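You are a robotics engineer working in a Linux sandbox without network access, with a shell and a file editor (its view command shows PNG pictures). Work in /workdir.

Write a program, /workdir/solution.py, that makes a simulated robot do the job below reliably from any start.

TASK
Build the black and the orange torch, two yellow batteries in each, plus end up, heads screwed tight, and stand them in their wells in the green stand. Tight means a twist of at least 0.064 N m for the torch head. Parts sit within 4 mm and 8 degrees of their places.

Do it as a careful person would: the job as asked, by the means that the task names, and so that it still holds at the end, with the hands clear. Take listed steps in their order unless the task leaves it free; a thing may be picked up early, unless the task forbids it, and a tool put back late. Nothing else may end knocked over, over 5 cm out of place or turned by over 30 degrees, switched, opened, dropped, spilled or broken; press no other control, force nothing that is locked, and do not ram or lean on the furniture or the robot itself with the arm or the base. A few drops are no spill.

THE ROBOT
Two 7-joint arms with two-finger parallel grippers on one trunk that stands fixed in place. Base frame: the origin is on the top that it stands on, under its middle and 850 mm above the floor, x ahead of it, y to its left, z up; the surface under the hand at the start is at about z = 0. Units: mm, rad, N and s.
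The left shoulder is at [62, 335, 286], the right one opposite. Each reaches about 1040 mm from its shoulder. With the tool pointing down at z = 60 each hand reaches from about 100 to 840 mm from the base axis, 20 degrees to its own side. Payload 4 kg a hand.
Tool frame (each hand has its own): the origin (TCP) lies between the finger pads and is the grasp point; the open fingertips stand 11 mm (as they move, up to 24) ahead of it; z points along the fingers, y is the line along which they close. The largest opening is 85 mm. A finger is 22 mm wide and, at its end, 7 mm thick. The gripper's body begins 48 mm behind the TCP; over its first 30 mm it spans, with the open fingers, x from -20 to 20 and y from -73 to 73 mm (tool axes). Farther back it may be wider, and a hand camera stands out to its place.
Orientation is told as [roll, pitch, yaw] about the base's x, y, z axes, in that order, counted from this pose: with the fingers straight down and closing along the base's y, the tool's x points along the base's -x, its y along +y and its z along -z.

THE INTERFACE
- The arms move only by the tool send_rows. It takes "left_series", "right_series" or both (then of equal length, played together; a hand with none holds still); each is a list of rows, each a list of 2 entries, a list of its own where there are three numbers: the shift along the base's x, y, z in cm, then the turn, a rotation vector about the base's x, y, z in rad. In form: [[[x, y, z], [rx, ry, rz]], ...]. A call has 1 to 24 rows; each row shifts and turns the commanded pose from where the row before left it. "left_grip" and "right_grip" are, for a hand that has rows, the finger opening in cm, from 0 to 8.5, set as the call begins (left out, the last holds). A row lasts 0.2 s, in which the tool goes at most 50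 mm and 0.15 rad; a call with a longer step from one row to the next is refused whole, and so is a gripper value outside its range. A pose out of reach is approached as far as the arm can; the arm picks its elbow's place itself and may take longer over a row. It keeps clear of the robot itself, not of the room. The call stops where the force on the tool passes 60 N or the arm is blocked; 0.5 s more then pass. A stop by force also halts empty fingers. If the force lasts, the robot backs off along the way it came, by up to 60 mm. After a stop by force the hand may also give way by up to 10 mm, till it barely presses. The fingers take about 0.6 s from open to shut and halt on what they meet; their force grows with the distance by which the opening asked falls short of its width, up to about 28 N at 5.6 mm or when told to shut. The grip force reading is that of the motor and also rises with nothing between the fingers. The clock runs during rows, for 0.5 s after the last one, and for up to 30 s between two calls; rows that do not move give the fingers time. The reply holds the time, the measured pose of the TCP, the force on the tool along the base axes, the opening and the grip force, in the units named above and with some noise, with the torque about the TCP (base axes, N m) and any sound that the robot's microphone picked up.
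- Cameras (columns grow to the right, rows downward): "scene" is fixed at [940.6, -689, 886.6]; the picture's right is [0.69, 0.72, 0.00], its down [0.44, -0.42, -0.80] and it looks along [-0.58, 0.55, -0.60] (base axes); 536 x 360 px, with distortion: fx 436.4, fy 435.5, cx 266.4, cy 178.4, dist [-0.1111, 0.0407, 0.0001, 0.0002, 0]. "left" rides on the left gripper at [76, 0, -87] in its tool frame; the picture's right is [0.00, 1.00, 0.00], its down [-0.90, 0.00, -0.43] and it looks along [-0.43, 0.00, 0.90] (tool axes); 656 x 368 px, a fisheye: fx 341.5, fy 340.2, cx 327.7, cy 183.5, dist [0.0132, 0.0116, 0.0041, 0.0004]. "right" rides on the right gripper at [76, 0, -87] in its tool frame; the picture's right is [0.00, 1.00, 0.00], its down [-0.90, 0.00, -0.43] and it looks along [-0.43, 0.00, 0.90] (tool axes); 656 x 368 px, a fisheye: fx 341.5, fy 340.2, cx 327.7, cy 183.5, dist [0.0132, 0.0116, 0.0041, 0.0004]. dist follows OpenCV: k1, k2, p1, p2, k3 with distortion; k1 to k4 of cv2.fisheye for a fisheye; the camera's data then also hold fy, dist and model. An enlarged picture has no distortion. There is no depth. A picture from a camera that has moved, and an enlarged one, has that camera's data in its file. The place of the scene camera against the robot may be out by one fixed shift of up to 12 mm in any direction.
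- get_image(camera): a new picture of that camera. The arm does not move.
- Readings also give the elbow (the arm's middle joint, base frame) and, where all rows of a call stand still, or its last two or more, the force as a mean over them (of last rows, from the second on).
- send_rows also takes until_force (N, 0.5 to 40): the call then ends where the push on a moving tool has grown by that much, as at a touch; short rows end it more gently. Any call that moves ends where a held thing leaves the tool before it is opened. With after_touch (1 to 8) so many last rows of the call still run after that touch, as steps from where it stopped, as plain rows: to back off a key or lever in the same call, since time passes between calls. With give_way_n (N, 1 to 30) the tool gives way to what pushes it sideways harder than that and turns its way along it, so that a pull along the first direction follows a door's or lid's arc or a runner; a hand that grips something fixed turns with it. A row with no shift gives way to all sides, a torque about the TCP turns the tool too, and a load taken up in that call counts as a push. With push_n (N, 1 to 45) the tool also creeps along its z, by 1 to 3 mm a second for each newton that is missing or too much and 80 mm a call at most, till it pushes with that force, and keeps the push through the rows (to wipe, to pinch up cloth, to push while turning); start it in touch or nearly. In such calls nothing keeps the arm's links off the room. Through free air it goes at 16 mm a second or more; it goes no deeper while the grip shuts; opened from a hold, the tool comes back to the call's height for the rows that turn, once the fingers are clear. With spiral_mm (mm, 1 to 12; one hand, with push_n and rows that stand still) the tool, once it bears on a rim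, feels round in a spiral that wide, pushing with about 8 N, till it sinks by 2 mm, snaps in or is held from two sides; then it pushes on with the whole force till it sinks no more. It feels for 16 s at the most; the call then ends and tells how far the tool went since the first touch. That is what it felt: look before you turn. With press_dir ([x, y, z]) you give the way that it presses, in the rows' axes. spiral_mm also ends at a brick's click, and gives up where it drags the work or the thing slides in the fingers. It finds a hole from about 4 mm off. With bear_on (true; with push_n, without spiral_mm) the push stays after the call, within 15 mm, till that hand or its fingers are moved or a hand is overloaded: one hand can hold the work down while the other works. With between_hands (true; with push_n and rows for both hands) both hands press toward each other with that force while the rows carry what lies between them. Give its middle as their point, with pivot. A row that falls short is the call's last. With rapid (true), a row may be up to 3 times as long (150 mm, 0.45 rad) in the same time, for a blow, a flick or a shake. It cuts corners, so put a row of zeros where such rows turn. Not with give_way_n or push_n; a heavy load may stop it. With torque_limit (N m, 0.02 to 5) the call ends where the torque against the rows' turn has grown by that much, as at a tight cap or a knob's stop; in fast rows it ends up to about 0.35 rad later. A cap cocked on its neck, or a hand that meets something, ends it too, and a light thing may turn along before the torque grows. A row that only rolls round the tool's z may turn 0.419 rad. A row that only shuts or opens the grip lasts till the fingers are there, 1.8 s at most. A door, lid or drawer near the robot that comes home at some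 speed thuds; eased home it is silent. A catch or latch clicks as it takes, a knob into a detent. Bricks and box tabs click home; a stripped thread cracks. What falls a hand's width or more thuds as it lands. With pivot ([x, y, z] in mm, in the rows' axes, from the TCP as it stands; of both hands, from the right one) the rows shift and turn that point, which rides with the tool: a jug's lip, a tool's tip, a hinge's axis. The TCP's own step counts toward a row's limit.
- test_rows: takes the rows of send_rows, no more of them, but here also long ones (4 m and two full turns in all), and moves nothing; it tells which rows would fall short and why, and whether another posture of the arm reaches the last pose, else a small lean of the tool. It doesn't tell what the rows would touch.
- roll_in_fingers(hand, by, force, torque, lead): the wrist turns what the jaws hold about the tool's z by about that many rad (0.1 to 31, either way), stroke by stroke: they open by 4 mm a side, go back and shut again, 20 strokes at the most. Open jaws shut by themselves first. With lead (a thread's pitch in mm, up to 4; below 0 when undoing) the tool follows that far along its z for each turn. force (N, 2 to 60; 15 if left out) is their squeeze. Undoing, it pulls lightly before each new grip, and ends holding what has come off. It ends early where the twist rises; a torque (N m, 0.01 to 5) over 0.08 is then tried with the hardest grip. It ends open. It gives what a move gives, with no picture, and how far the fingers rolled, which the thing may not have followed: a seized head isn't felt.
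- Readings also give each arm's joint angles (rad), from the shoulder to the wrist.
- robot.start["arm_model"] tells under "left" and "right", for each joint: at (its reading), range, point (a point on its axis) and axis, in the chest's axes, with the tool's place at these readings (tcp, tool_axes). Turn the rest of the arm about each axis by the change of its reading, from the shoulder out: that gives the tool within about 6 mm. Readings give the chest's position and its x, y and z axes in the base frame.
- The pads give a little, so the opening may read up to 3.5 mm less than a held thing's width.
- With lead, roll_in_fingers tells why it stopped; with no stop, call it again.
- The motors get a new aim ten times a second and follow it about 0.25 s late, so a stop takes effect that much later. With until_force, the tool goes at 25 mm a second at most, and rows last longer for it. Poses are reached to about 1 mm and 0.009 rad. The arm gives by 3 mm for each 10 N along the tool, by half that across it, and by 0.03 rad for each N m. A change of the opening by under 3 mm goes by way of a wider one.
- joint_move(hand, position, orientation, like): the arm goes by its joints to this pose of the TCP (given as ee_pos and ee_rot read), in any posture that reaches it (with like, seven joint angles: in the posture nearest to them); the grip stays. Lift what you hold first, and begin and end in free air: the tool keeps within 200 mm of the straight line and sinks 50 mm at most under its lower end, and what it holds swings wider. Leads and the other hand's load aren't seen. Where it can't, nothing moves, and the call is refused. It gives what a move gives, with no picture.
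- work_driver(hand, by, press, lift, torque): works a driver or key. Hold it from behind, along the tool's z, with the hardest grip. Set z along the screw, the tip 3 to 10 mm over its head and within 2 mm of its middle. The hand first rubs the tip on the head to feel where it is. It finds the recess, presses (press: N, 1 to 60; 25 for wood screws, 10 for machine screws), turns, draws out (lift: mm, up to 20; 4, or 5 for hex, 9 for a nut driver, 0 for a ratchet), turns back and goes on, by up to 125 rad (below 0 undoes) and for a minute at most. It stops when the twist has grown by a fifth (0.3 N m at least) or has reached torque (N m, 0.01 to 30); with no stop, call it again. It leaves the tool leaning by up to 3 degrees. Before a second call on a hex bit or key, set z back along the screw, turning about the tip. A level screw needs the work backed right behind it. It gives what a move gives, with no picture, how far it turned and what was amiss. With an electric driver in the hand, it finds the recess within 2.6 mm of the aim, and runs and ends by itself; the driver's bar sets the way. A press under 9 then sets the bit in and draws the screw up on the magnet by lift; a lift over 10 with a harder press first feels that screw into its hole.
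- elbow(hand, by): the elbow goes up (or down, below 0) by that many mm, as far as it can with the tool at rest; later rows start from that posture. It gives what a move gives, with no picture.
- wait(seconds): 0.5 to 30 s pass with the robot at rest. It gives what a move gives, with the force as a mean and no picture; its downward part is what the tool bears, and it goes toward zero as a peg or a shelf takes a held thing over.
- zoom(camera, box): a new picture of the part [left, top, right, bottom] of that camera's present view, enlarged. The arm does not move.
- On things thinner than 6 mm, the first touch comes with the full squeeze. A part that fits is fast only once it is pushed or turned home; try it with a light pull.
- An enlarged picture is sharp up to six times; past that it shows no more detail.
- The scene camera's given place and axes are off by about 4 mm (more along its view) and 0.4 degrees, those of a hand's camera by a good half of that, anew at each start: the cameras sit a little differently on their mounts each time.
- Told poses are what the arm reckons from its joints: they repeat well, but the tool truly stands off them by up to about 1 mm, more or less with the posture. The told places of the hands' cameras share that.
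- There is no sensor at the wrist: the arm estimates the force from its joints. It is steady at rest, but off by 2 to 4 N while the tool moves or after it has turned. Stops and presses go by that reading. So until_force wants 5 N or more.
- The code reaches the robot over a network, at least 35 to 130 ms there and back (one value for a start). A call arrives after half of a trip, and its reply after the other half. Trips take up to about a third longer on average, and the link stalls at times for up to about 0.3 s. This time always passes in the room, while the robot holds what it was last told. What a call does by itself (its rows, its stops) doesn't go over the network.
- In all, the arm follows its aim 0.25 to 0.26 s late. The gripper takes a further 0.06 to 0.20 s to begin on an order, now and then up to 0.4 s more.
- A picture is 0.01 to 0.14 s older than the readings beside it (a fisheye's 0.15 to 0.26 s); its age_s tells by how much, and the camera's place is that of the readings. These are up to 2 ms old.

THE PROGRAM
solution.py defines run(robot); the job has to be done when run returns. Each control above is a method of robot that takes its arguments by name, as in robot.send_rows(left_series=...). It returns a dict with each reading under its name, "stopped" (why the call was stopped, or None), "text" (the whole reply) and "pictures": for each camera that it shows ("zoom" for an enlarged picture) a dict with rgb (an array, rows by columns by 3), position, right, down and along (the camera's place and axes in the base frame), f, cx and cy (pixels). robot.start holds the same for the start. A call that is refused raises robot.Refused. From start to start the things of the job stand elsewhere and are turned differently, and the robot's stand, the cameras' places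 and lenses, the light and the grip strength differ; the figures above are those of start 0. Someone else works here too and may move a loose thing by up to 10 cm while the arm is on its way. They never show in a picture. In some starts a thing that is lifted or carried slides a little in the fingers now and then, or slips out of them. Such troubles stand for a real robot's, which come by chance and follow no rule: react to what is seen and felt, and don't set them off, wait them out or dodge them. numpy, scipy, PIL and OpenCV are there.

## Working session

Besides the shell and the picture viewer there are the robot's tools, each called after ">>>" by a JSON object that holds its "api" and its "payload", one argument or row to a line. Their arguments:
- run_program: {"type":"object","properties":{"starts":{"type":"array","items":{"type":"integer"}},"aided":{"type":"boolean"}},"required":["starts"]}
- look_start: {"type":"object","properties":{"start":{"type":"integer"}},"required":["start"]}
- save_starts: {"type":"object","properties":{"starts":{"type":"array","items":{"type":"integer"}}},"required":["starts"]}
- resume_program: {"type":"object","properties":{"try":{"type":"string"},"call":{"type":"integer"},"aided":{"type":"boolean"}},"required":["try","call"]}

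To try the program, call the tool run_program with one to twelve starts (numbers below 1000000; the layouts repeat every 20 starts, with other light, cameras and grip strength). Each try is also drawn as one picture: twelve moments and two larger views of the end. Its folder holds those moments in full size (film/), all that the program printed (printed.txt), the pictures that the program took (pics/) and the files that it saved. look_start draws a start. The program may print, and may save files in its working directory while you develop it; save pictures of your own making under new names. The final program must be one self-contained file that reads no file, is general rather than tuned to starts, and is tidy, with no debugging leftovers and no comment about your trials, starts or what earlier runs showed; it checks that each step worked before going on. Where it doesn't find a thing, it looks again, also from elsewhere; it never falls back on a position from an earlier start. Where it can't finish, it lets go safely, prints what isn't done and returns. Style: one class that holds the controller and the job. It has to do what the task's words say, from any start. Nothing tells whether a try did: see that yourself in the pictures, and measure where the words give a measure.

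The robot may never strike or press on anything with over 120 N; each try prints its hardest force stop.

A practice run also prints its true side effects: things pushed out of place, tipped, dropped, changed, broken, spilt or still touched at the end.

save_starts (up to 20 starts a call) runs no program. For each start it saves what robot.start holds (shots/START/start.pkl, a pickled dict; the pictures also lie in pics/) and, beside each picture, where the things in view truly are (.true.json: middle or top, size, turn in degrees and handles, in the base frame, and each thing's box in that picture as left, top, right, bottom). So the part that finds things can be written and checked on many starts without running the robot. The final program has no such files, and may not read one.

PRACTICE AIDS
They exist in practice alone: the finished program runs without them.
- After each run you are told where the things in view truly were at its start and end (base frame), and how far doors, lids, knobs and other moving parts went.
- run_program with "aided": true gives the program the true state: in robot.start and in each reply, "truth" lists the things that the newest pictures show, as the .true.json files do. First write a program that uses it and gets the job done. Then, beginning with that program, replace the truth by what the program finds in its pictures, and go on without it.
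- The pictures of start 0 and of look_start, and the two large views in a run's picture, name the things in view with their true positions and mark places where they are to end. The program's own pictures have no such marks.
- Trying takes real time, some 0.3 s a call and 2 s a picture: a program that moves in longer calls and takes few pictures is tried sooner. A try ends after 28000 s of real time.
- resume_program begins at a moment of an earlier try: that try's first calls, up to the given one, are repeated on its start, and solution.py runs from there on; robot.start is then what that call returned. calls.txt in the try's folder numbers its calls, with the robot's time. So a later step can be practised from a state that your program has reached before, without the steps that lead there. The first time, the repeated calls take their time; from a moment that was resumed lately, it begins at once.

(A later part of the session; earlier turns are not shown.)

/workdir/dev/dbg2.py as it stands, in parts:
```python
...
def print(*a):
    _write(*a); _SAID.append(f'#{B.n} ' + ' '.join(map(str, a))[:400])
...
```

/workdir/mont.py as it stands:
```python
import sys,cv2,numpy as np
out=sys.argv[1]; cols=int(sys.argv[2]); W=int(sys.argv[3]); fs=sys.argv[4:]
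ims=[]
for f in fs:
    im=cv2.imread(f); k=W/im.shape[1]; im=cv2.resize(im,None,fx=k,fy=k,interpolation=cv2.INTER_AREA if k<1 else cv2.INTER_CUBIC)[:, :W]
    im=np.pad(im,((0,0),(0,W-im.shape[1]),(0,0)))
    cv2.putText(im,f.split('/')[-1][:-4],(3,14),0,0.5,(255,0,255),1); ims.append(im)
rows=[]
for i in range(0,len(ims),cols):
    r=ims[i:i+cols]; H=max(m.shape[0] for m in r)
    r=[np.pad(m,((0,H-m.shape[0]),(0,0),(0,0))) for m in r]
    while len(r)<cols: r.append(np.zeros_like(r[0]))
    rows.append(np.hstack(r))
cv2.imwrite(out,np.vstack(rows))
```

```bash
cd /workdir && sed -n 1700,2000p solution.py
```

```text
        raise Trouble(f'the {self.held[hand]} did not go into the {seat.outline}')

    def line_up(self, hand, seat):
        """Looks how a barrel has rolled in the fingers on its way into the tube, and aims its switch at the slot."""
        barrel, plane = self.load(hand), square_to(seat.axis)
        view = self.close_up(hand, barrel.top, barrel.radius + 12)
        found = fit([view], OUTLINES[barrel.colour + ' rim'], barrel.top, barrel.axis,
                    np.vstack([3 * plane, seat.axis]), 0.01 * plane, reaches=(3.0, 1.5, 0.8, 0.5))
        key = find_tab(view, replace(barrel, top=found.top)) if found.share > 0.5 else None
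        if key is not None:
            self.hold[hand].key = self.axes(hand).T @ key
        self.settle(hand, *self.aligned(hand, seat, min(self.depth(hand, seat), SWITCH_LEVEL - 3)), seat.axis)

    def turn_in(self, hand, seat, goal):
        """Turns a barrel whose switch bears on the tube to and fro, to find the slot. Returns its depth."""
        self.line_up(hand, seat)
        position, axes, pivot = self.position(hand), self.axes(hand), self.load(hand).top
        for by in (0, 0.04, -0.04, 0.09, -0.09, 0.15, -0.15, 0.22, -0.22):
            rotation = turn(by * seat.axis)
            self.move(hand, pivot + rotation @ (position - pivot), rotation @ axes)
            if self.lower(hand, seat, goal) > SWITCH_LEVEL + 5:
                break
        return self.depth(hand, seat)

    def aligned(self, hand, seat, depth):
        """The tool's pose at which the held part is in line with a seat, and that deep in it."""
        hold = self.hold[hand]
        axes = swing(self.load(hand).axis, seat.axis) @ self.axes(hand)
        if seat.key is not None:
            axes = turn(seat.axis * angle_about(seat.axis, axes @ hold.key, seat.key)) @ axes
        return seat.top - axes @ hold.foot - depth * seat.axis, axes

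    def align(self, hand, seat, height):
        """Sets the held part in line with a seat, its foot that high over the mouth."""
        self.go(hand, *self.aligned(hand, seat, -28))
        self.settle(hand, *self.aligned(hand, seat, -height), seat.axis)

    def insert(self, hand, seat):
        """Puts the held part into a seat and lets it go."""
        part = self.held[hand]
        self.park(OTHER[hand])
        positions, axes, costs = self.seat_poses(hand, self.hold[hand], seat)
        best = np.argmin(costs + self.effort(hand, positions, axes))
        self.hover(hand, positions[best] + 38 * seat.axis, axes[best], OUTLINES[seat.outline], seat.top, seat.axis)
        if not self.gauge(hand) or (seat.key is not None and self.hold[hand].key is None):
            raise Trouble(f'it does not show how the {part} sits in the hand')
        view = dict(self.close_up(hand, seat.top, 36), cover=self.load(hand).spheres())
        found = fit_standing(view, OUTLINES[seat.outline], seat.top, seat.axis, 3)
        if found.share > (0.4 if norm(found.top - seat.top) < 3 else 0.8):
            seat.top = found.top
        elif found.share < 0.4 and found.count > 60 and dot(unit(view['eye'] - seat.top), seat.axis) > 0.6:
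            raise Trouble(f'the {seat.outline} is not where it was')
        self.align(hand, seat, 6)
        if seat.key is not None:
            self.lead_in(hand, seat)
        goal = seat.depth + 1.5 * seat.firm
        depth = self.lower(hand, seat, goal)
        for _ in range(3):
            if seat.stops_switch(depth):
                depth = self.turn_in(hand, seat, goal)
            elif depth < seat.depth - (1 if seat.firm else 4):
                self.feel_in(hand, seat)
                depth = self.depth(hand, seat)
                if 3 < depth < seat.depth - 2 and not seat.stops_switch(depth):
                    depth = self.lower(hand, seat, goal)
        if depth < seat.depth - (2.8 if seat.firm else 8):
            self.shift(hand, (depth + 30) * seat.axis, step=12)
            raise Trouble(f'the {part} did not go into the {seat.outline}')
        self.release(hand)
        self.shift(hand, 45 * seat.axis, step=20)

    def free_spots(self, hand, seat, room):
        """The spots of the bench that have that much room round them, the handiest first."""
        spots = grid([240, 0, 0], [0, 330, 0], step=30) + [330, 30, 0]
        probes = np.column_stack([spots, np.zeros(len(spots))])[:, None]
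        free = np.minimum(box_gaps(probes, np.vstack([self.boxes, MOUNTS])),
                          sphere_gaps(probes, np.concatenate(self.loose_spheres())))
        away = sum(norm(aside(spots - place, UP)) for place in [self.position(hand)] + ([seat.top] if seat else []))
        order = np.argsort(away / 8 - np.minimum(free, room + 35))
        return spots[order[free[order] > room]]

    def set_down(self, hand, seat):
        """Stands the held part on a free spot of the bench from which a hand can take it straight to the seat."""
        part = self.held[hand]
        for spot in self.free_spots(hand, seat, 40)[:80]:
            place = Seat(None, spot, UP, 0.0, True)
            positions, axes, costs = self.seat_poses(hand, self.hold[hand], place)
            standing = Part(part.colour, part.kind, spot + part.length * UP)
            try:
                if np.isfinite(costs).any() and (not seat or self.plan_grasp(standing, seat).direct):
                    break
            except Trouble:
                continue
        else:
            raise Trouble(f'there is no room to stand the {part} up')
        self.park(OTHER[hand])
        self.go(hand, positions + 38 * UP, axes, costs + self.effort(hand, positions, axes))
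        self.align(hand, place, 8 if self.gauge(hand) else 26)
        self.lower(hand, place, 4)
        standing = self.load(hand)
        part.top, part.axis, part.key, part.sunk = standing.foot * [1, 1, 0] + part.length * UP, UP, standing.key, 0.0
        self.release(hand, 20)
        self.shift(hand, 45 * UP, step=20)

    def lay_down(self, hand, seat):
        """Puts the held part on a free spot of the bench, to rest there as it did where it was picked up."""
        part, grasp = self.held[hand], self.taken_by[hand]
        spots = self.free_spots(hand, seat, 20 + part.length / 2)[:10]
        middles = np.repeat(spots, 12, axis=0) + (part.middle[2] - part.floor) * UP
        turns = turn(np.outer(np.arange(len(middles)) * np.pi / 6, UP))
        positions, axes = middles + turns @ (grasp.position - part.middle), turns @ grasp.axes
        costs = self.effort(hand, positions, axes) + np.arange(len(middles)) / 100
        costs[self.room(hand, positions + 10 * UP, axes, grasp.opening) < 8] = np.inf
        self.park(OTHER[hand])
        best = self.go(hand, positions + 30 * UP, axes, costs)
        self.line(hand, positions[best] - UP, axes[best], step=2, until_force=5)
        part.top = middles[best] + turns[best] @ (part.top - part.middle)
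        part.axis, part.key = turns[best] @ part.axis, None
        part.vain_axes.append(axes[best])
        self.release(hand, 14)
        self.shift(hand, 45 * UP, step=20)

    def put_down(self, hand, seat=None):
        """Stands the held part on the bench or, if the hand can't, lays it down."""
        part = self.held[hand]
        try:
            if self.by_top(hand):
                return self.set_down(hand, seat)
        except Trouble as trouble:
            if not self.held[hand] or hand not in self.taken_by or part.sunk:
                raise
            print(trouble)
        self.lay_down(hand, seat)

    def can_insert(self, hand, seat):
        """Whether the hand can put what it holds into the seat; a barrel's switch has to show for that."""
        hold = self.hold[hand]
        top_shows = dot(unit(self.camera[hand]['eye'] - hold.top), hold.axis) >= 0.25
        blind = seat.key is not None and hold.key is None and not top_shows
        return self.by_top(hand) and not blind and np.isfinite(self.seat_poses(hand, hold, seat)[2]).any()

    def bring(self, part, seat, seated):
        """Takes a part to a seat, turning it over or regripping it as needed, until seated() sees it there."""
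        tries, in_doubt = 0, False
        for _ in range(30):
            hand = self.holder(part)
            try:
                if hand is None and in_doubt:
                    in_doubt = False
                    if seated():
                        return
                elif hand is None:
                    tries = 0
                    self.pick(part, seat)
                elif tries < 2 and self.can_insert(hand, seat):
                    tries, in_doubt = tries + 1, True
                    self.insert(hand, seat)
                elif tries < 2 and not self.by_top(hand) and len(self.takings(self.hold[hand])):
                    tries += 1
                    self.hand_over(hand)
                    tries = 0
                else:
                    in_doubt = False
                    self.put_down(hand, seat)
            except Missing:
                raise
            except Trouble as trouble:
                print(trouble)
        raise Trouble(f'the {part} could not be put into the {seat.outline}')

    # The job

    def survey(self):
        """Finds the furniture and the parts, and works out how the cameras sit."""
        self.find_stand()
        loose = [Part('yellow', 'battery') for _ in range(4)] + [Part('orange', 'barrel'), Part('orange', 'head')]
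        barrel = Part('black', 'barrel', self.tube.top + PROUD * self.tube.axis, self.tube.axis, sunk=TUBE_DEPTH)
        self.parts = loose + [barrel, Part('black', 'head', self.nest, -UP)]
        self.search(loose)
        error = self.calibrate('right', 'orange well', self.wells['orange'].top, UP)[0].top - self.wells['orange'].top
        for well in self.wells.values():
            well.top = well.top + error
        found, views = self.calibrate('left', 'black rim', barrel.top, barrel.axis)
        barrel.top, barrel.axis = found.top, found.axis
        tabs = [tab for tab in (find_tab(view, barrel) for view in views) if tab is not None]
        if not tabs:
            raise Trouble("the black barrel's switch is not to be seen")
        self.tube.top, self.tube.axis = found.top - PROUD * found.axis, found.axis
        self.tube.key = across(np.median(tabs, axis=0), found.axis)

    def part(self, colour, kind):
        return next(part for part in self.parts if (part.colour, part.kind) == (colour, kind))

    def mount_barrel(self, colour):
        barrel = self.part(colour, 'barrel')
        if not barrel.sunk:
            self.bring(barrel, self.tube, lambda: self.sits(barrel, self.tube, TUBE_DEPTH))

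    def load_batteries(self, colour):
        """Loads the nearest two batteries. One that is lost or hemmed in is left till the others are used."""
        barrel, count = self.part(colour, 'barrel'), 0
        while count < 2:
            batteries = [part for part in self.parts if part.kind == 'battery']
            battery = min(batteries, key=lambda part: np.inf if part.top is None else norm(part.top - barrel.top))

            def loaded():
                if self.count_batteries(barrel) == count + 1:
                    return True
                battery.lose(battery.near if battery.top is None else barrel.top)
                return False

            rim = Seat(colour + ' rim', barrel.top, barrel.axis, battery.length - FINGER_REACH - 3, False)
            try:
                self.bring(battery, rim, loaded)
            except Missing:
                if all(part.top is None for part in batteries):
                    raise
                battery.missed.clear()
            else:
                self.parts.remove(battery)
                count += 1

    def fit_head(self, colour):
        barrel, head = self.part(colour, 'barrel'), self.part(colour, 'head')
        rim = Seat(colour + ' rim', barrel.top, barrel.axis, 7.4, True)
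        for _ in range(3):
            if not head.sunk:
                self.bring(head, rim, lambda: self.sits(head, rim, rim.depth))
            try:
                self.screw(head, rim)
            except Trouble as trouble:
                print(trouble)
                continue
            self.parts.remove(barrel)
            head.kind, head.sunk = 'torch', TUBE_DEPTH
            head.top = rim.top + aside(head.top - rim.top, rim.axis) + 20 * rim.axis
            return
        raise Trouble(f'the {head} could not be screwed on')

    def screw(self, head, rim):
        """Turns the head until the twist rises after the thread's full turn, and tries that twist once more."""
        hand = self.approach(head, None, tilts=np.zeros(1)).hand
        self.grip(hand, 0)
        for _ in range(5 if self.opening(hand) > 2 * head.radius - 6 else 0):
            reply = self.call('roll_in_fingers', hand=hand, by=7.5, force=20, torque=TWIST, lead=2.6)
            rolled, rose = reply['fingers rolled'], 'twist' in str(reply['stopped'])
            head.turned += rolled
            if rose and head.turned > 4 and rolled < 0.3:
                self.shift(hand, 45 * head.axis, step=20)
                return
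            if rose and head.turned <= 4:
                self.call('roll_in_fingers', hand=hand, by=-head.turned - 1, force=20, lead=-2.6)
                head.turned = 0.0
            if head.turned == 0 or not rose:
                self.grip(hand, 0)
                self.feel_in(hand, rim)
        self.grip(hand, 2 * head.radius + 20)
        self.shift(hand, 45 * head.axis, step=20)
        raise Trouble(f'the {head} does not screw tight')

    def stand(self, colour):
        torch, well = self.part(colour, 'torch'), self.wells[colour]
        self.bring(torch, well, lambda: self.sits(torch, well, well.depth))

    def withdraw(self):
        """Sets down what a hand still holds, and takes both hands clear."""
        for hand in HANDS:
            try:
                if self.held[hand]:
                    self.put_down(hand)
            except Trouble as trouble:
                print(trouble)
        for hand in HANDS:
            try:
                self.park(hand)
            except Trouble as trouble:
                print(trouble)

    def work(self):
        steps = [('find the parts', self.survey, ())]
        for colour in ('black', 'orange'):
            steps += [(f'put the {colour} barrel in the tube', self.mount_barrel, (colour,)),
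                      (f'load the {colour} barrel', self.load_batteries, (colour,)),
                      (f'screw on the {colour} head', self.fit_head, (colour,)),
                      (f'stand the {colour} torch in its well', self.stand, (colour,))]
        try:
            while steps:
                steps[0][1](*steps[0][2])
                steps.pop(0)
            print('Both torches are built and stand in their wells.')
        except Trouble as trouble:
            print(f'Stopped: {trouble}. Not done: ' + '; '.join(step[0] for step in steps) + '.')
        self.withdraw()


def run(robot):
    TorchBuilder(robot).work()
```

```bash
cd /workdir && p=runs/039_start169/pics && python3 mont.py v/m169.png 4 380 $p/334_zoom.png $p/341_zoom.png $p/354_zoom.png $p/357_zoom.png $p/362_zoom.png $p/372_zoom.png $p/385_zoom.png $p/393_zoom.png $p/401_zoom.png $p/404_zoom.png $p/413_zoom.png $p/430_zoom.png
```

```text
(no output)
```

View /workdir/v/m169.png

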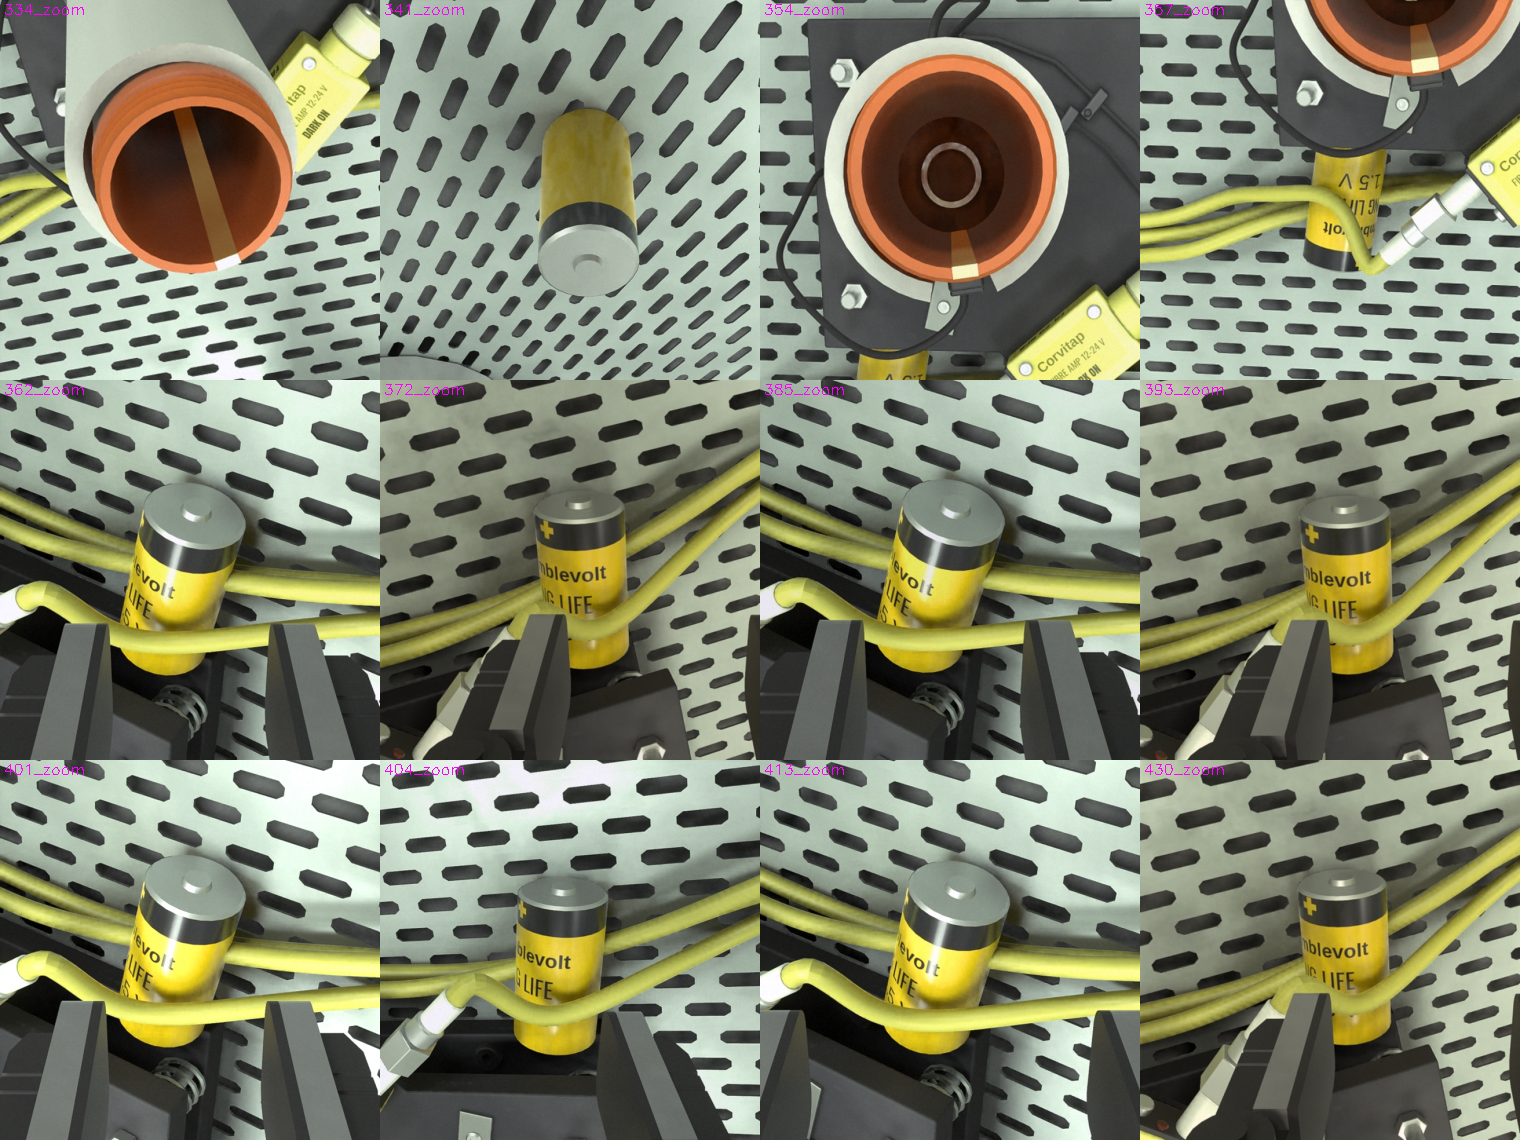

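```bash
cd /workdir; echo ------; cat dev/dbg2.py; echo -----; cat dev/s131.py; echo -----; cat dev/p131.py | head -60; echo; cat dev/r4.py; cat lg.sh
```

```text
------


# ---- development only ----
import pickle, time as _time, traceback, os
np.set_printoptions(precision=2, suppress=True, linewidth=200)
B = None
class _P(pickle.Pickler):
    def persistent_id(self, o): return o.__name__ if o is Part or o is Seat or o is Grasp else None
class _U(pickle.Unpickler):
    def persistent_load(self, n): return globals()[n]
_print = print; _LOG = []; _SAID = []
def _write(*a):
    if not _LOG: _LOG.append(open('log.txt', 'w'))
    _print(*a, file=_LOG[0], flush=True)
def print(*a):
    _write(*a); _SAID.append(f'#{B.n} ' + ' '.join(map(str, a))[:400])
def log(*a):
    _write(f'#{B.n} t{B.state.get("clock", 0):.0f}', *a)
def draw(view, outline, top, axis, im=None, col=(255, 0, 255)):
    im = view['rgb'].copy() if im is None else im
    for p in contour_in(view, outline, top, axis)[1]:
        cv2.circle(im, (int(p[0] * 16), int(p[1] * 16)), 16, col, -1, cv2.LINE_AA, 4)
    return im
_fit = fit; FITS = []
def fit(views, outline, top, axis, *a, **k):
    f = _fit(views, outline, top, axis, *a, **k)
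    name = next(n for n, o in OUTLINES.items() if o is outline)
    if not B.quiet or f.share > .45:
        log(f'      fit {name} top {f.top} axis {f.axis.round(3)} share {f.share:.2f} n {f.count}')
        B.k += 1; FITS.append((B.n, name, f.top, f.axis, f.share, len(views)))
        im = draw(views[0], outline, f.top, f.axis)
        cv2.putText(im, f'{B.n} {name} {f.share:.2f}', (5, 25), 0, .8, (255, 0, 0), 2)
        cv2.imwrite(f'f{B.n:03d}_{B.k:03d}.jpg', im[..., ::-1])
    return f
class Dev(TorchBuilder):
    n = 0; k = 0; quiet = False; verbose = True; nest_level = 0
    def call(self, control, **a):
        self.n += 1
        try:
            r = super().call(control, **a)
        except Trouble as t:
            log('REFUSED', control, t); raise
        l = self.state
        if 'truth' in r and control in ('zoom', 'get_image'):
            self.truths[self.n] = r['truth']
        if control not in ('zoom', 'get_image'):
            for h in [h for h in HANDS if h + '_series' in a or a.get('hand') == h] or HANDS:
                log(f"        {control[:4]} {h[0]} n{len(a.get(h+'_series',[]))} p{l[h+'_ee_pos']} F{l[h+'_wrist_force']} w{l[h+'_grip_width']} g{l[h+'_grasp_force']} e{norm(self.posture(h,self.position(h),self.axes(h)[:,2])[0]-l[h+'_elbow']):.0f} q{np.round(l[h+'_joint angles'],1).tolist() if len(a.get(h+'_series',[0]*9))>3 else ''}",
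                    {k: v for k, v in a.items() if 'series' not in k and k not in ('hand', 'press_dir', 'position', 'orientation', 'like')} or '', ('STOP ' + l['stopped']) if l['stopped'] else '')
            ex = [x for x in r['text'].split('\n') if not x.startswith(('clock', 'left_', 'right_', 'chest', 'left joints allow', 'right joints allow', 'stopped'))]
            ex = [x for x in ex if not x.startswith('hardest')]
            if ex: log('        >>', ex)
            if any('leant' in x or 'struck' in x for x in ex): print(ex)
        return r
    def make_view(self, camera, picture):
        v = super().make_view(camera, picture)
        self.views[self.n] = {k: x for k, x in v.items() if k not in ('planes', 'rgb')}
        if self.n: cv2.imwrite(f'v{self.n:03d}.png', v['rgb'][..., ::-1])
        return v
    def recognise(self, *a):
        self.quiet = True
        try: return super().recognise(*a)
        finally: self.quiet = False
    def snap(self, tag):
        d = {k: v for k, v in self.__dict__.items() if k not in ('robot', 'views', 'truths')}
        d['state'] = {k: v for k, v in d['state'].items() if k != 'pictures'}
        d['camera'] = {c: {k: x for k, x in v.items() if k != 'planes'} for c, v in d['camera'].items()}
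        with open(f's{self.n:03d}_{tag}.pkl', 'wb') as f: _P(f).dump(d)
def _short(x):
    if isinstance(x, Part): return f'<{x} {x.top} {x.axis}>'
    if isinstance(x, Seat): return f'<seat {x.outline} {x.top}>'
    if isinstance(x, Grasp): return f'<grasp {x.hand} {x.position} z{x.axes[:,2]} x{x.axes[:,0]} o{x.opening} {x.direct}>'
    if isinstance(x, Fit): return f'<fit {x.top} {x.axis.round(3)} {x.share:.2f} m{x.mount.round(4)}>'
    if isinstance(x, (list, tuple)): return '[' + ' '.join(map(_short, x[:8])) + ']'
    if isinstance(x, dict) or callable(x): return '.'
    if isinstance(x, np.ndarray): return str(x) if x.size < 4 else '..'
    return f'{x:.2f}' if isinstance(x, float) else str(x)
def _wrap(name, snap=False):
    inner = getattr(Dev, name)
    def f(self, *a, **k):
        if snap: self.snap(name)
        log(' ' * self.nest_level + name, *map(_short, a)); self.nest_level += 1
        try:
            r = inner(self, *a, **k)
            if r is not None: log(' ' * self.nest_level + '=', _short(r))
            if name == 'gauge': log(' ' * self.nest_level + 'hold', _short(self.hold[a[0]]), self.hold[a[0]].key)
            if name == 'examine': log(' ' * self.nest_level + 'key', a[1].key)
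            if name == 'calibrate': log('camera', self.camera[a[0]]['eye'])
            return r
        finally: self.nest_level -= 1
    setattr(Dev, name, f)
for _n in ('mount_barrel', 'load_batteries', 'fit_head', 'stand', 'bring'): _wrap(_n, True)
for _n in ('spot_wells calibrate search recognise examine confirm sits count_batteries gauge plan_grasp take pick hand_over lower '
           'feel_in insert set_down screw withdraw examine_end turn_in lead_in line_up put_down lay_down').split(): _wrap(_n)
_wr = Dev.winding_route
def _winding(self, *a):
    r = _wr(self, *a); log(' ' * self.nest_level + 'winding_route', a[0], a[1], None if r is None else len(r[0])); return r
Dev.winding_route = _winding
def begin(robot, snap=None):
    global B
    Dev.views = {}; Dev.truths = {}
    if snap:
        B = Dev.__new__(Dev); B.__dict__.update(_U(open(snap, 'rb')).load()); B.robot = robot; B.nest_level = 0
        B.state = {**B.state, **robot.start}
    else:
        B = Dev(robot)
    return B
def finish():
    pickle.dump((B.views, B.truths, FITS), open('views.pkl', 'wb'))
    log('END cpu', round(_time.process_time()))
    _print('\n'.join(x[:90] if len(_SAID) > 4 and 'Traceback' not in x else x for x in (_SAID if len(_SAID) < 9 else _SAID[:5] + _SAID[-3:])))
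-----
import sys; sys.path.insert(0,'/workdir'); sys.path.insert(0,'/workdir/dev')
from p131 import *
from t2 import load
import core, os
class R: start=pickle.load(open('/workdir/shots/131/start.pkl','rb'))
def build():
    b=TorchBuilder(R); o=load('/workdir/runs/026_start123/s148_stand.pkl')
    b.boxes,b.wells,b.tube,b.nest=o.boxes,o.wells,o.tube,o.nest
    def seen(n,hand):
        v=pic('027_start131',n); m=b.camera[hand]
        ax=Rotation.from_matrix(v['axes']).as_matrix(); tool=ax@raw[hand]['axes'].T; tcp=v['eye']-tool@raw[hand]['eye']
        return dict(v,tool=tool,tcp=tcp,opening=85.,eye=tcp+tool@m['eye'],axes=tool@m['axes'])
    raw=dict(b.camera)
    nums=[int(os.path.basename(f)[:3]) for f in sorted(glob.glob('/workdir/runs/027_start131/pics/*_zoom.png'))]
    for hand,name,top,axis,ns in (('right','orange well',b.wells['orange'].top,UP,[n for n in nums if 36<=n<=56]),('left','black rim',b.tube.top+14*b.tube.axis,b.tube.axis,[n for n in nums if 57<=n<=80])):
        views,tops=[],[]
        for n in ns:
            v=seen(n,hand); f=fit_standing(v,OUTLINES[name],top,axis,16,doubt=5)
            if f.share>.4: views.append(v); tops.append(f.top)
        f=fit_mount(views,tops,OUTLINES[name],axis)
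        if __name__=='__main__': print(hand,len(views),f.share,f.top,f.mount)
        b.camera[hand]=remounted(dict(b.camera[hand],tool=np.eye(3)),f.mount)
    b.parts=[Part('yellow','battery',np.array([326,-116,50.])),Part('yellow','battery',np.array([83,-102,50.])),Part('orange','barrel',np.array([205,28,122.])),Part('orange','head',np.array([214,-84,30.])),Part('black','torch',near=np.array([345,262,330.]))]
    b.parked={'left'}
    return b,seen
if __name__=='__main__':
    b,seen=build()
    o=load('/workdir/runs/026_start123/s148_stand.pkl'); print([(str(p),p.top,p.axis) for p in o.parts]); print(b.wells['orange'].top,b.tube.top)
    class P(pickle.Pickler):
        def persistent_id(self,o): return o.__name__ if o in (Part,Seat,Grasp) and isinstance(o,type) else None
    class P(pickle.Pickler):
        def persistent_id(self,o): return o.__name__ if o is Part or o is Seat or o is Grasp else None
    d={k:v for k,v in b.__dict__.items() if k!='robot'}; d['state']={k:v for k,v in d['state'].items() if k!='pictures'}
    d['camera']={c:{k:x for k,x in v.items() if k!='planes'} for c,v in d['camera'].items()}
    P(open('/workdir/dev/s131.pkl','wb')).dump(d)
    for n in (196,207,209,212,216,217,231,240): v=seen(n,'right'); print(n,v['tcp'],v['tool'][:,2])
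-----
import sys,json; sys.path.insert(0,'/workdir'); sys.path.insert(0,'/workdir/dev')
from off import *
def pic(run,n):
    f=glob.glob(f'/workdir/runs/{run}/pics/{n:03d}_*.png')[0]; j=json.load(open(f[:-3]+'json'))
    rgb=cv2.imread(f)[...,::-1].copy()
    v=dict(j,rgb=rgb,planes=colour_planes(rgb),eye=np.array(j['position']),axes=np.array([j['right'],j['down'],j['along']]).T)
    return v
if __name__=='__main__':
    head=np.array([487,146,29.]); bar=np.array([433,183,23.]); ax=unit(head-bar); top=head+15*ax
    print(top,ax)
    ol=OUTLINES['black torch']; ims=[]
    import os
    for f in sorted(glob.glob('runs/027_start131/pics/*_zoom.png')):
        n=int(os.path.basename(f)[:3])
        if n<212: continue
        v=pic('027_start131',n)
        px=project(v,np.array([top,top-142*ax]))
        if not inside(v,px).all(): continue
        flat=unit(ax*[1,1,0]); mid=top-71*ax; ray=(v['eye']-mid)/(v['eye']-mid)[2]; m=mid+ray*(18.9-mid[2])
        a=fit_lying(v,ol,m+71*flat,flat,142,14,0.25)
        b=fit_leaning(v,ol,a,18.9,142)
        c=fit([v],ol,top,ax,np.diag([20,20,0.7]),np.array([0.3*UP,0.1*np.cross(UP,ax)]),reaches=(3,2.5,1.5,0.8,0.5))
        print(n,'dist %.0f'%norm(v['eye']-mid),'flat %.2f %d'%(a.share,a.count),a.top,a.axis,'| lean %.2f'%b.share,b.top,b.axis,'| true %.2f'%c.share,c.top,c.axis)
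        ims.append(draw(v,ol,c.top,c.axis,draw(v,ol,a.top,a.axis),(0,255,0)))
    sheet(ims[:6],3,500)
    ims=[]
    for n in (227,245):
        v=pic('027_start131',n)
        c=fit([v],ol,top,ax,np.diag([20,20,6]),np.array([0.3*UP,0.1*np.cross(UP,ax)]),reaches=(4,3,2.5,1.5,0.8,0.5))
        print(n,c.share,c.top,c.axis); print(rows([v],ol,c.top,c.axis))
        im=draw(v,ol,c.top,c.axis); ims.append(im)
    sheet(ims,2,700)

def run(robot):
    global FINGER_REACH
    b = begin(robot)
    def truth(tag, hand):
        t = b.call('get_image', camera=hand).get('truth', [])
        t = t['things'] if isinstance(t, dict) else t
        log('TRUE', tag, [(x['centre'], x['yaw'], x['tilt']) for x in t if x['name'] == 'torch barrel' and x['centre'][2] > 130],
            [x['now'] for x in t if x['name'] == 'orange torch switch'])
    inner, inner_gauge, inner_release = Dev.line_up, Dev.gauge, Dev.release
    def line_up(self, hand, seat):
        truth('before', hand); k = self.hold[hand].key.copy()
        inner(self, hand, seat)
        log('KEY', round(np.degrees(angle_about(self.hold[hand].axis, k, self.hold[hand].key)), 1)); truth('after', hand)
    Dev.line_up = line_up
    class Again(Exception): pass
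    count = [0]
    def gauge(self, hand):
        r = inner_gauge(self, hand)
        if str(self.held[hand]) == 'orange barrel' and count[0]:
            h = self.hold[hand]; side = around(h.axis, 24)[self.random.integers(24)]
            h.axis = unit(h.axis + side * self.random.uniform(.7, 1.7) / 122)
        return r
    def release(self, hand, *a):
        if str(self.held[hand]) == 'orange barrel' and self.depth(hand, self.tube) > 80 and count[0] < 7:
            truth('end', hand); raise Again()
        inner_release(self, hand, *a)
    try:
        b.survey()
        black, orange = b.part('black', 'barrel'), b.part('orange', 'barrel')
        well = b.wells['black']
        FINGER_REACH = 11.0
        b.bring(black, well, lambda: b.sits(black, well, well.depth))
        FINGER_REACH = 23.0
        Dev.gauge, Dev.release = gauge, release
        while True:
            try:
                b.mount_barrel('orange'); break
            except Again:
                count[0] += 1; hand = b.holder(orange)
                b.shift(hand, (b.depth(hand, b.tube) + 30) * b.tube.axis, step=8)
    except Exception:
        print(traceback.format_exc()[-300:])
    finish()
# lg.sh run [from] [to] : log without motion lines
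f=$(ls -d runs/$1*)/log.txt
[ -f $f ] || f=$(dirname $f)/printed.txt
awk -v a=${2:-0} -v b=${3:-99999} '{ if (substr($1,1,1)=="#") n=substr($1,2)+0; if (n>=a && n<=b) print }' $f
```

```bash
cd /workdir && sed -n 330,400p runs/039_start169/calls.txt | tr '\n' ';'; ls runs/039_start169/pics | grep -v json | sed -n 115,160p | tr '\n' ' '; cat runs/039_start169/pics/362_zoom.json; cat dev/ortho.py; cat dev/wire.py
```

```text
330 517.2 s send_rows;331 518.2 s send_rows;332 519.2 s send_rows;333 520.2 s send_rows;334 521.1 s send_rows;335 522.6 s send_rows;336 525.1 s send_rows;337 527.6 s send_rows;338 529.4 s joint_move;339 532.5 s send_rows;340 535.5 s joint_move;341 537.9 s send_rows;342 538.0 s zoom;343 541.5 s send_rows;344 544.8 s send_rows;345 547.0 s joint_move;346 549.4 s send_rows;347 551.2 s joint_move;348 553.7 s send_rows;349 553.8 s zoom;350 557.2 s send_rows;351 559.7 s send_rows;352 561.7 s joint_move;353 564.0 s send_rows;354 566.3 s joint_move;355 568.7 s send_rows;356 568.8 s zoom;357 570.8 s send_rows;358 572.5 s send_rows;359 572.5 s zoom;360 574.4 s send_rows;361 575.1 s send_rows;362 575.9 s send_rows;363 576.7 s send_rows;364 577.9 s send_rows;365 579.0 s send_rows;366 579.7 s send_rows;367 581.7 s send_rows;368 581.8 s zoom;369 584.4 s send_rows;370 584.6 s zoom;371 586.5 s send_rows;372 587.2 s send_rows;373 588.5 s send_rows;374 589.6 s send_rows;375 590.4 s send_rows;376 592.0 s send_rows;377 592.1 s zoom;378 595.6 s send_rows;379 598.2 s send_rows;380 600.2 s joint_move;381 602.6 s send_rows;382 604.5 s joint_move;383 606.8 s send_rows;384 606.9 s zoom;385 608.0 s send_rows;386 609.0 s send_rows;387 609.8 s send_rows;388 610.6 s send_rows;389 611.4 s send_rows;390 613.1 s send_rows;391 614.5 s send_rows;392 615.6 s send_rows;393 618.2 s send_rows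;394 620.7 s send_rows;395 623.2 s send_rows;396 626.3 s joint_move;397 628.7 s send_rows;398 630.3 s joint_move;399 630.4 s zoom;400 633.0 s send_rows;641_zoom.png 643_zoom.png 650_zoom.png 657_zoom.png 671_zoom.png 673_zoom.png 680_zoom.png 687_zoom.png 701_zoom.png 703_zoom.png 710_zoom.png 717_zoom.png 732_zoom.png 734_zoom.png {"position": [114.6, 496.7, 156.3], "right": [-0.0457, 0.8543, -0.5178], "down": [0.812, 0.3337, 0.4789], "along": [0.5819, -0.3986, -0.7089], "f": 1352.0, "cx": 314.0, "cy": 284.9, "age_s": 0.219}import sys; sys.path.insert(0,'dev')
from off import *
from mock import OFF
def ortho(v,z,off,x0=250,x1=650,y0=-200,y1=350,s=2):
    X,Y=np.meshgrid(np.arange(x1,x0,-1/s),np.arange(y1,y0,-1/s),indexing='ij')
    P=np.dstack([X+off[0],Y+off[1],0*X+z]); px=project(v,P); im=sample(v['rgb'],px); im[~inside(v,px)]=0
    im=(255*(im/255.)**.6).astype(np.uint8)
    for b in FURNITURE:
        c,sn=np.cos(b[4]),np.sin(b[4]); pts=[(395.5+b[0]+c*a*b[2]-sn*d*b[3],-226+b[1]+sn*a*b[2]+c*d*b[3]) for a,d in((1,1),(1,-1),(-1,-1),(-1,1))]
        cv2.polylines(im,[np.int32([((y1-y)*s,(x1-x)*s) for x,y in pts])],True,(255,0,0) if abs(b[5]-z)<8 else (0,0,255),1)
    for x in range(x0//50*50,x1,50): cv2.putText(im,str(x),(0,(x1-x)*s+4),0,.4,(255,0,255),1); cv2.line(im,(28,(x1-x)*s),(36,(x1-x)*s),(255,0,255))
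    for y in range(y0//50*50,y1,50): cv2.putText(im,str(y),((y1-y)*s-8,12),0,.4,(255,0,255),1); cv2.line(im,((y1-y)*s,14),((y1-y)*s,22),(255,0,255))
    return im
if __name__=='__main__':
    r=Run(sys.argv[1]); off=OFF[int(sys.argv[1].split('start')[1])%20]
    for k in sorted(r.views):
        v=r.views[k]
        if v.get('model')=='fisheye' and k: print(k,(v['eye']-[*off,0]).round(),v['axes'][:,2].round(1),end=' | ')
import sys; sys.path.insert(0,'dev')
from off import *
def origin(k): o=OFF[int(k.split('start')[1])%20]; return np.array([395.0+o[0],-225.0+o[1],0])
def wire(v,boxes,O,im,s=1,col=(255,0,0)):
    for b in boxes:
        c,sn=np.cos(b[4]),np.sin(b[4]); pts=[]
        for (a,d),t0 in zip(((1,1),(-1,1),(-1,-1),(1,-1)),np.arange(4)*np.pi/2):
            for t in np.linspace(t0,t0+np.pi/2,5 if b[5] else 1):
                x,y=a*b[2]+b[5]*np.cos(t),d*b[3]+b[5]*np.sin(t); pts.append((O[0]+b[0]+c*x-sn*y,O[1]+b[1]+sn*x+c*y))
        pts=np.array(pts); segs=[]
        for z in b[6:8]: segs+=[(np.r_[p,z],np.r_[q,z]) for p,q in zip(pts,np.roll(pts,1,0))]
        segs+=[(np.r_[p,b[6]],np.r_[p,b[7]]) for p in pts[::len(pts)//4]]
        for p,q in segs:
            P=np.linspace(p,q,8)
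            if ((P-v['eye'])@v['axes'][:,2]).min()<10: continue
            px=project(v,P)*s
            if np.abs(px).max()<1e4: cv2.polylines(im,[np.int32(px*16)],False,col if p[2]==b[7] and q[2]==b[7] else (0,90,255),1,cv2.LINE_AA,4)
    return im
def crop(k,n,centre,half,boxes,size=600):
    """a perspective crop round a bench-frame point"""
    v=Run(k).view(n); O=origin(k); P=O+centre
    ax=frame(P-v['eye'],v['axes'][:,0]); d=norm(P-v['eye']); f=size/2/half*d
    w=dict(eye=v['eye'],axes=ax,f=f,cx=size/2,cy=size/2)
    x,y=np.meshgrid(np.arange(size),np.arange(size)); rays=np.dstack([(x-size/2)/f,(y-size/2)/f,0*x+1])@ax.T
    px=project(v,v['eye']+rays*d); im=cv2.remap(v['rgb'],px[...,0].astype('f'),px[...,1].astype('f'),cv2.INTER_CUBIC)
    im=(255*(im/255.)**.6).astype(np.uint8); cv2.putText(im,f'{k} {n}',(5,15),0,.5,(255,0,255),1)
    return wire(w,boxes,O,im),w
def best(centre,half,count,runs):
    C=[]
    for k in runs:
        r=Run(k); P=origin(k)+centre
        for n,v in r.views.items():
            if not n or n<55 or 'tcp' not in v: continue
            size=(656,368) if v.get('model')=='fisheye' else (2*v['cx'],2*v['cy'])
            Q=P+half*.7*np.array([[1,0,0],[-1,0,0],[0,1,0],[0,-1,0],[0,0,0]])
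            if ((Q-v['eye'])@v['axes'][:,2]).min()<30: continue
            px=project(v,Q)
            if px.min()<0 or (px>size).any() or hidden(v,Q).any(): continue
            C.append((pixels_per_mm(v,P),k,n,unit(v['eye']-P)))
    C.sort(key=lambda c:-c[0]); out=[]
    for c in C:
        if all(angle(c[3],o[3])>.35 for o in out): out.append(c)
    return out[:count]
if __name__=='__main__':
    centre=np.array(eval(sys.argv[1]),float); half=float(sys.argv[2])
    runs=[d.split('/')[-1] for d in glob.glob('/workdir/runs/0*') if glob.glob(d+'/views.pkl') and d.split('/')[-1]>'017']
    B=best(centre,half,int(sys.argv[3]) if len(sys.argv)>3 else 6,runs); print([(k,n,round(s,1)) for s,k,n,_ in B])
    near=FURNITURE[beside_boxes(centre,FURNITURE)<half]
    sheet([crop(k,n,centre,half,near)[0] for _,k,n,_ in B],3,600)
```

>>> {"api": "save_starts", "payload": {
  "starts": [169]
}}

```text
shots/169: start.pkl, pics/000_scene.true.json, pics/000_right.true.json, pics/000_left.true.json
```

```bash
cd /workdir && cat dev/off.py; head -30 dev/t2.py; grep -n "zoom\|get_image" runs/039_start169/calls.txt | head -40 | awk '{print $1}' | tr '\n' ' '; ls runs/039_start169/pics | grep -v json | head -60 | tr '\n' ' '; ls runs | grep -E "start(9|29|49|69|89|109|129|149)$"; cat dev/r3.py; cat dev/r0.py
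```

```text
import sys,pickle,glob; sys.path.insert(0,'/workdir')
from core import *
np.set_printoptions(precision=2,suppress=True,linewidth=200)
class Run:
    def __init__(s,k):
        s.d=glob.glob(f'/workdir/runs/{k}*')[0]; x=pickle.load(open(s.d+'/views.pkl','rb')); s.views,s.truths=x[:2]; s.fits=x[2] if len(x)>2 else []
    def view(s,n):
        rgb=cv2.imread(f'{s.d}/v{n:03d}.png')[...,::-1].copy(); return dict(s.views[n],rgb=rgb,planes=colour_planes(rgb))
def rows(views,outline,top,axis,reach=1.2):
    out=[]
    for row in outline:
        m=[];st=[]
        for v in views:
            if len(contour_in(v,[row],top,axis)[0])==0: continue
            p,n,f,s=edge_points(v,[row],top,axis,reach); m+=list(dot(f-project(v,p),n)/pixels_per_mm(v,top)); st+=list(s)
        m=np.array(m); out.append(f'{row[0]}{row[1]}@{row[2]}: n{len(m)} '+(f'{np.median(m):+.2f} ±{np.median(abs(m-np.median(m))):.2f} s{np.median(st):.2f}' if len(m) else ''))
    return ' | '.join(out)
def draw(view,outline,top,axis,im=None,col=(255,0,255)):
    im=view['rgb'].copy() if im is None else im
    for p in contour_in(view,outline,top,axis)[1]: cv2.circle(im,(int(p[0]*16),int(p[1]*16)),16,col,-1,cv2.LINE_AA,4)
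    return im
def sheet(ims,cols,size=500,name='/workdir/v/m.png'):
    ims=[cv2.resize(i,(size,size*i.shape[0]//i.shape[1]),interpolation=cv2.INTER_AREA) for i in ims]; ims=[np.pad(i,((0,size-i.shape[0]),(0,0),(0,0))) for i in ims]; ims+=[0*ims[0]]*(-len(ims)%cols)
    cv2.imwrite(name,np.vstack([np.hstack(ims[i:i+cols]) for i in range(0,len(ims),cols)])[...,::-1])
OFF=[(0,0),(50,-100),(50,-150),(0,0),(50,-50),(0,0),(0,0),(50,-100),(0,0),(0,100),(50,50),(0,0),(50,-50),(50,-50),(0,-50),(50,0),(50,-100),(50,-100),(50,-50),(0,0)]
import sys; sys.path.insert(0,'/workdir/dev')
from off import *
import core
class U(pickle.Unpickler):
    def persistent_load(self, n): return getattr(core,n)
def load(p):
    b=TorchBuilder.__new__(TorchBuilder); b.__dict__.update(U(open(p,'rb')).load()); return b
if __name__=='__main__':
    b=load('runs/025_start110/s156_bring.pkl'); r=Run('025_start110'); v=r.views[178]
    print(v['tcp'],v['tool'])
    print([ (str(p),p.top) for p in b.parts])
    b.parts=[p for p in b.parts if str(p)!='black head']
    for name,p,a in (('look',v['tcp'],v['tool']),('planned',np.array([371,-70,260.]),v['tool']),('planned+90',np.array([371,-70,260.])-90*v['tool'][:,2],v['tool']),('real',np.array([380.3,-41.4,255.2]),frame(-unit([.15,.99,-.06]),v['tool'][:,0]))):
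        s=b.arm_spheres('left',p,a,65); g1=box_distances(s,b.boxes)-s[:,3]; g2=sphere_gaps(s[:,None],np.concatenate(b.loose_spheres()))
        print(name,b.clearance('left',p,a,65),s[g1.argmin()],g1.min(),s[g2.argmin()],g2.min())
3:3 4:4 5:5 6:6 7:7 8:8 9:9 10:10 11:11 12:12 13:13 14:14 15:15 16:16 17:17 23:23 24:24 27:27 28:28 32:32 34:34 38:38 42:42 44:44 50:50 54:54 57:57 60:60 62:62 65:65 75:75 76:76 77:77 79:79 88:88 89:89 98:98 101:101 111:111 112:112 000_left.png 000_right.png 000_scene.png 003_right.png 004_zoom.png 005_left.png 006_zoom.png 007_zoom.png 008_zoom.png 009_zoom.png 010_zoom.png 011_zoom.png 013_zoom.png 014_right.png 015_zoom.png 016_zoom.png 017_zoom.png 018_zoom.png 027_right.png 028_zoom.png 031_right.png 032_zoom.png 037_zoom.png 040_zoom.png 045_zoom.png 050_zoom.png 052_zoom.png 060_zoom.png 065_zoom.png 068_zoom.png 072_zoom.png 074_zoom.png 078_zoom.png 089_zoom.png 090_left.png 091_zoom.png 094_zoom.png 105_zoom.png 106_zoom.png 117_zoom.png 121_zoom.png 132_zoom.png 133_zoom.png 143_zoom.png 152_zoom.png 170_zoom.png 185_zoom.png 186_zoom.png 195_zoom.png 198_zoom.png 212_zoom.png 223_zoom.png 224_zoom.png 232_zoom.png 239_zoom.png 254_zoom.png 257_zoom.png 261_zoom.png 262_left.png 263_zoom.png 018_start69
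022_start89
024_start109
027_start129
031_start149
def run(robot):
    b = begin(robot, '/workdir/dev/s131.pkl')
    try:
        old = b.boxes[len(MAST)]; boxes = FURNITURE + [0, 0, 0, 0, old[4], 0, 0, 0]
        boxes[:, :2] = old[:2] + boxes[:, :2] @ turn(old[4] * UP)[:2, :2].T
        b.boxes = np.vstack([MAST, boxes])
        robot.start['arm_model'] = pickle.load(open('/workdir/shots/131/start.pkl', 'rb'))['arm_model']
        b.stand('black')
        print('ok')
    except Exception:
        print(traceback.format_exc())
    finish()
def run(robot):
    b = begin(robot)
    try:
        b.work()
    except Exception:
        print(traceback.format_exc())
    finish()
```

```bash
cd /workdir && cmp solution.py final_039.py && ls runs/018_start69 | grep pkl | tr '\n' ' '; echo; ls runs/026_start1* -d; grep -n "zoom" runs/039_start169/calls.txt | awk '{print $1}' | cut -d: -f1 | tr '\n' ' ' > /tmp/zc.txt; ls runs/039_start169/pics | grep zoom.png | cut -c1-3 | tr '\n' ' ' > /tmp/zp.txt; python3 - <<'E'
a=open('/tmp/zc.txt').read().split(); b=open('/tmp/zp.txt').read().split()
print(len(a),len(b)); print(list(zip(a,b))[10:75])
E
```

```text
s061_bring.pkl s061_load_batteries.pkl s061_mount_barrel.pkl s086_bring.pkl s110_bring.pkl s110_fit_head.pkl s166_bring.pkl s166_stand.pkl s185_bring.pkl s185_mount_barrel.pkl s214_bring.pkl s214_load_batteries.pkl s237_bring.pkl s258_bring.pkl s258_fit_head.pkl s296_bring.pkl s296_stand.pkl views.pkl 
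runs/026_start116
runs/026_start117
runs/026_start118
runs/026_start119
runs/026_start120
runs/026_start121
runs/026_start122
runs/026_start123
runs/026_start124
runs/026_start125
runs/026_start126
runs/026_start127
117 117
[('16', '017'), ('17', '018'), ('24', '028'), ('28', '032'), ('32', '037'), ('34', '040'), ('38', '045'), ('42', '050'), ('44', '052'), ('50', '060'), ('54', '065'), ('57', '068'), ('60', '072'), ('62', '074'), ('65', '078'), ('75', '089'), ('77', '091'), ('79', '094'), ('88', '105'), ('89', '106'), ('98', '117'), ('101', '121'), ('111', '132'), ('112', '133'), ('121', '143'), ('128', '152'), ('144', '170'), ('157', '185'), ('158', '186'), ('166', '195'), ('169', '198'), ('180', '212'), ('190', '223'), ('191', '224'), ('199', '232'), ('205', '239'), ('219', '254'), ('222', '257'), ('225', '261'), ('227', '263'), ('232', '268'), ('238', '275'), ('246', '283'), ('251', '289'), ('260', '298'), ('271', '310'), ('272', '311'), ('277', '316'), ('284', '324'), ('294', '334'), ('300', '341'), ('313', '354'), ('315', '357'), ('320', '362'), ('329', '372'), ('342', '385'), ('349', '393'), ('356', '401'), ('359', '404'), ('368', '413'), ('370', '415'), ('377', '422'), ('384', '430'), ('399', '445'), ('401', '448')]
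```

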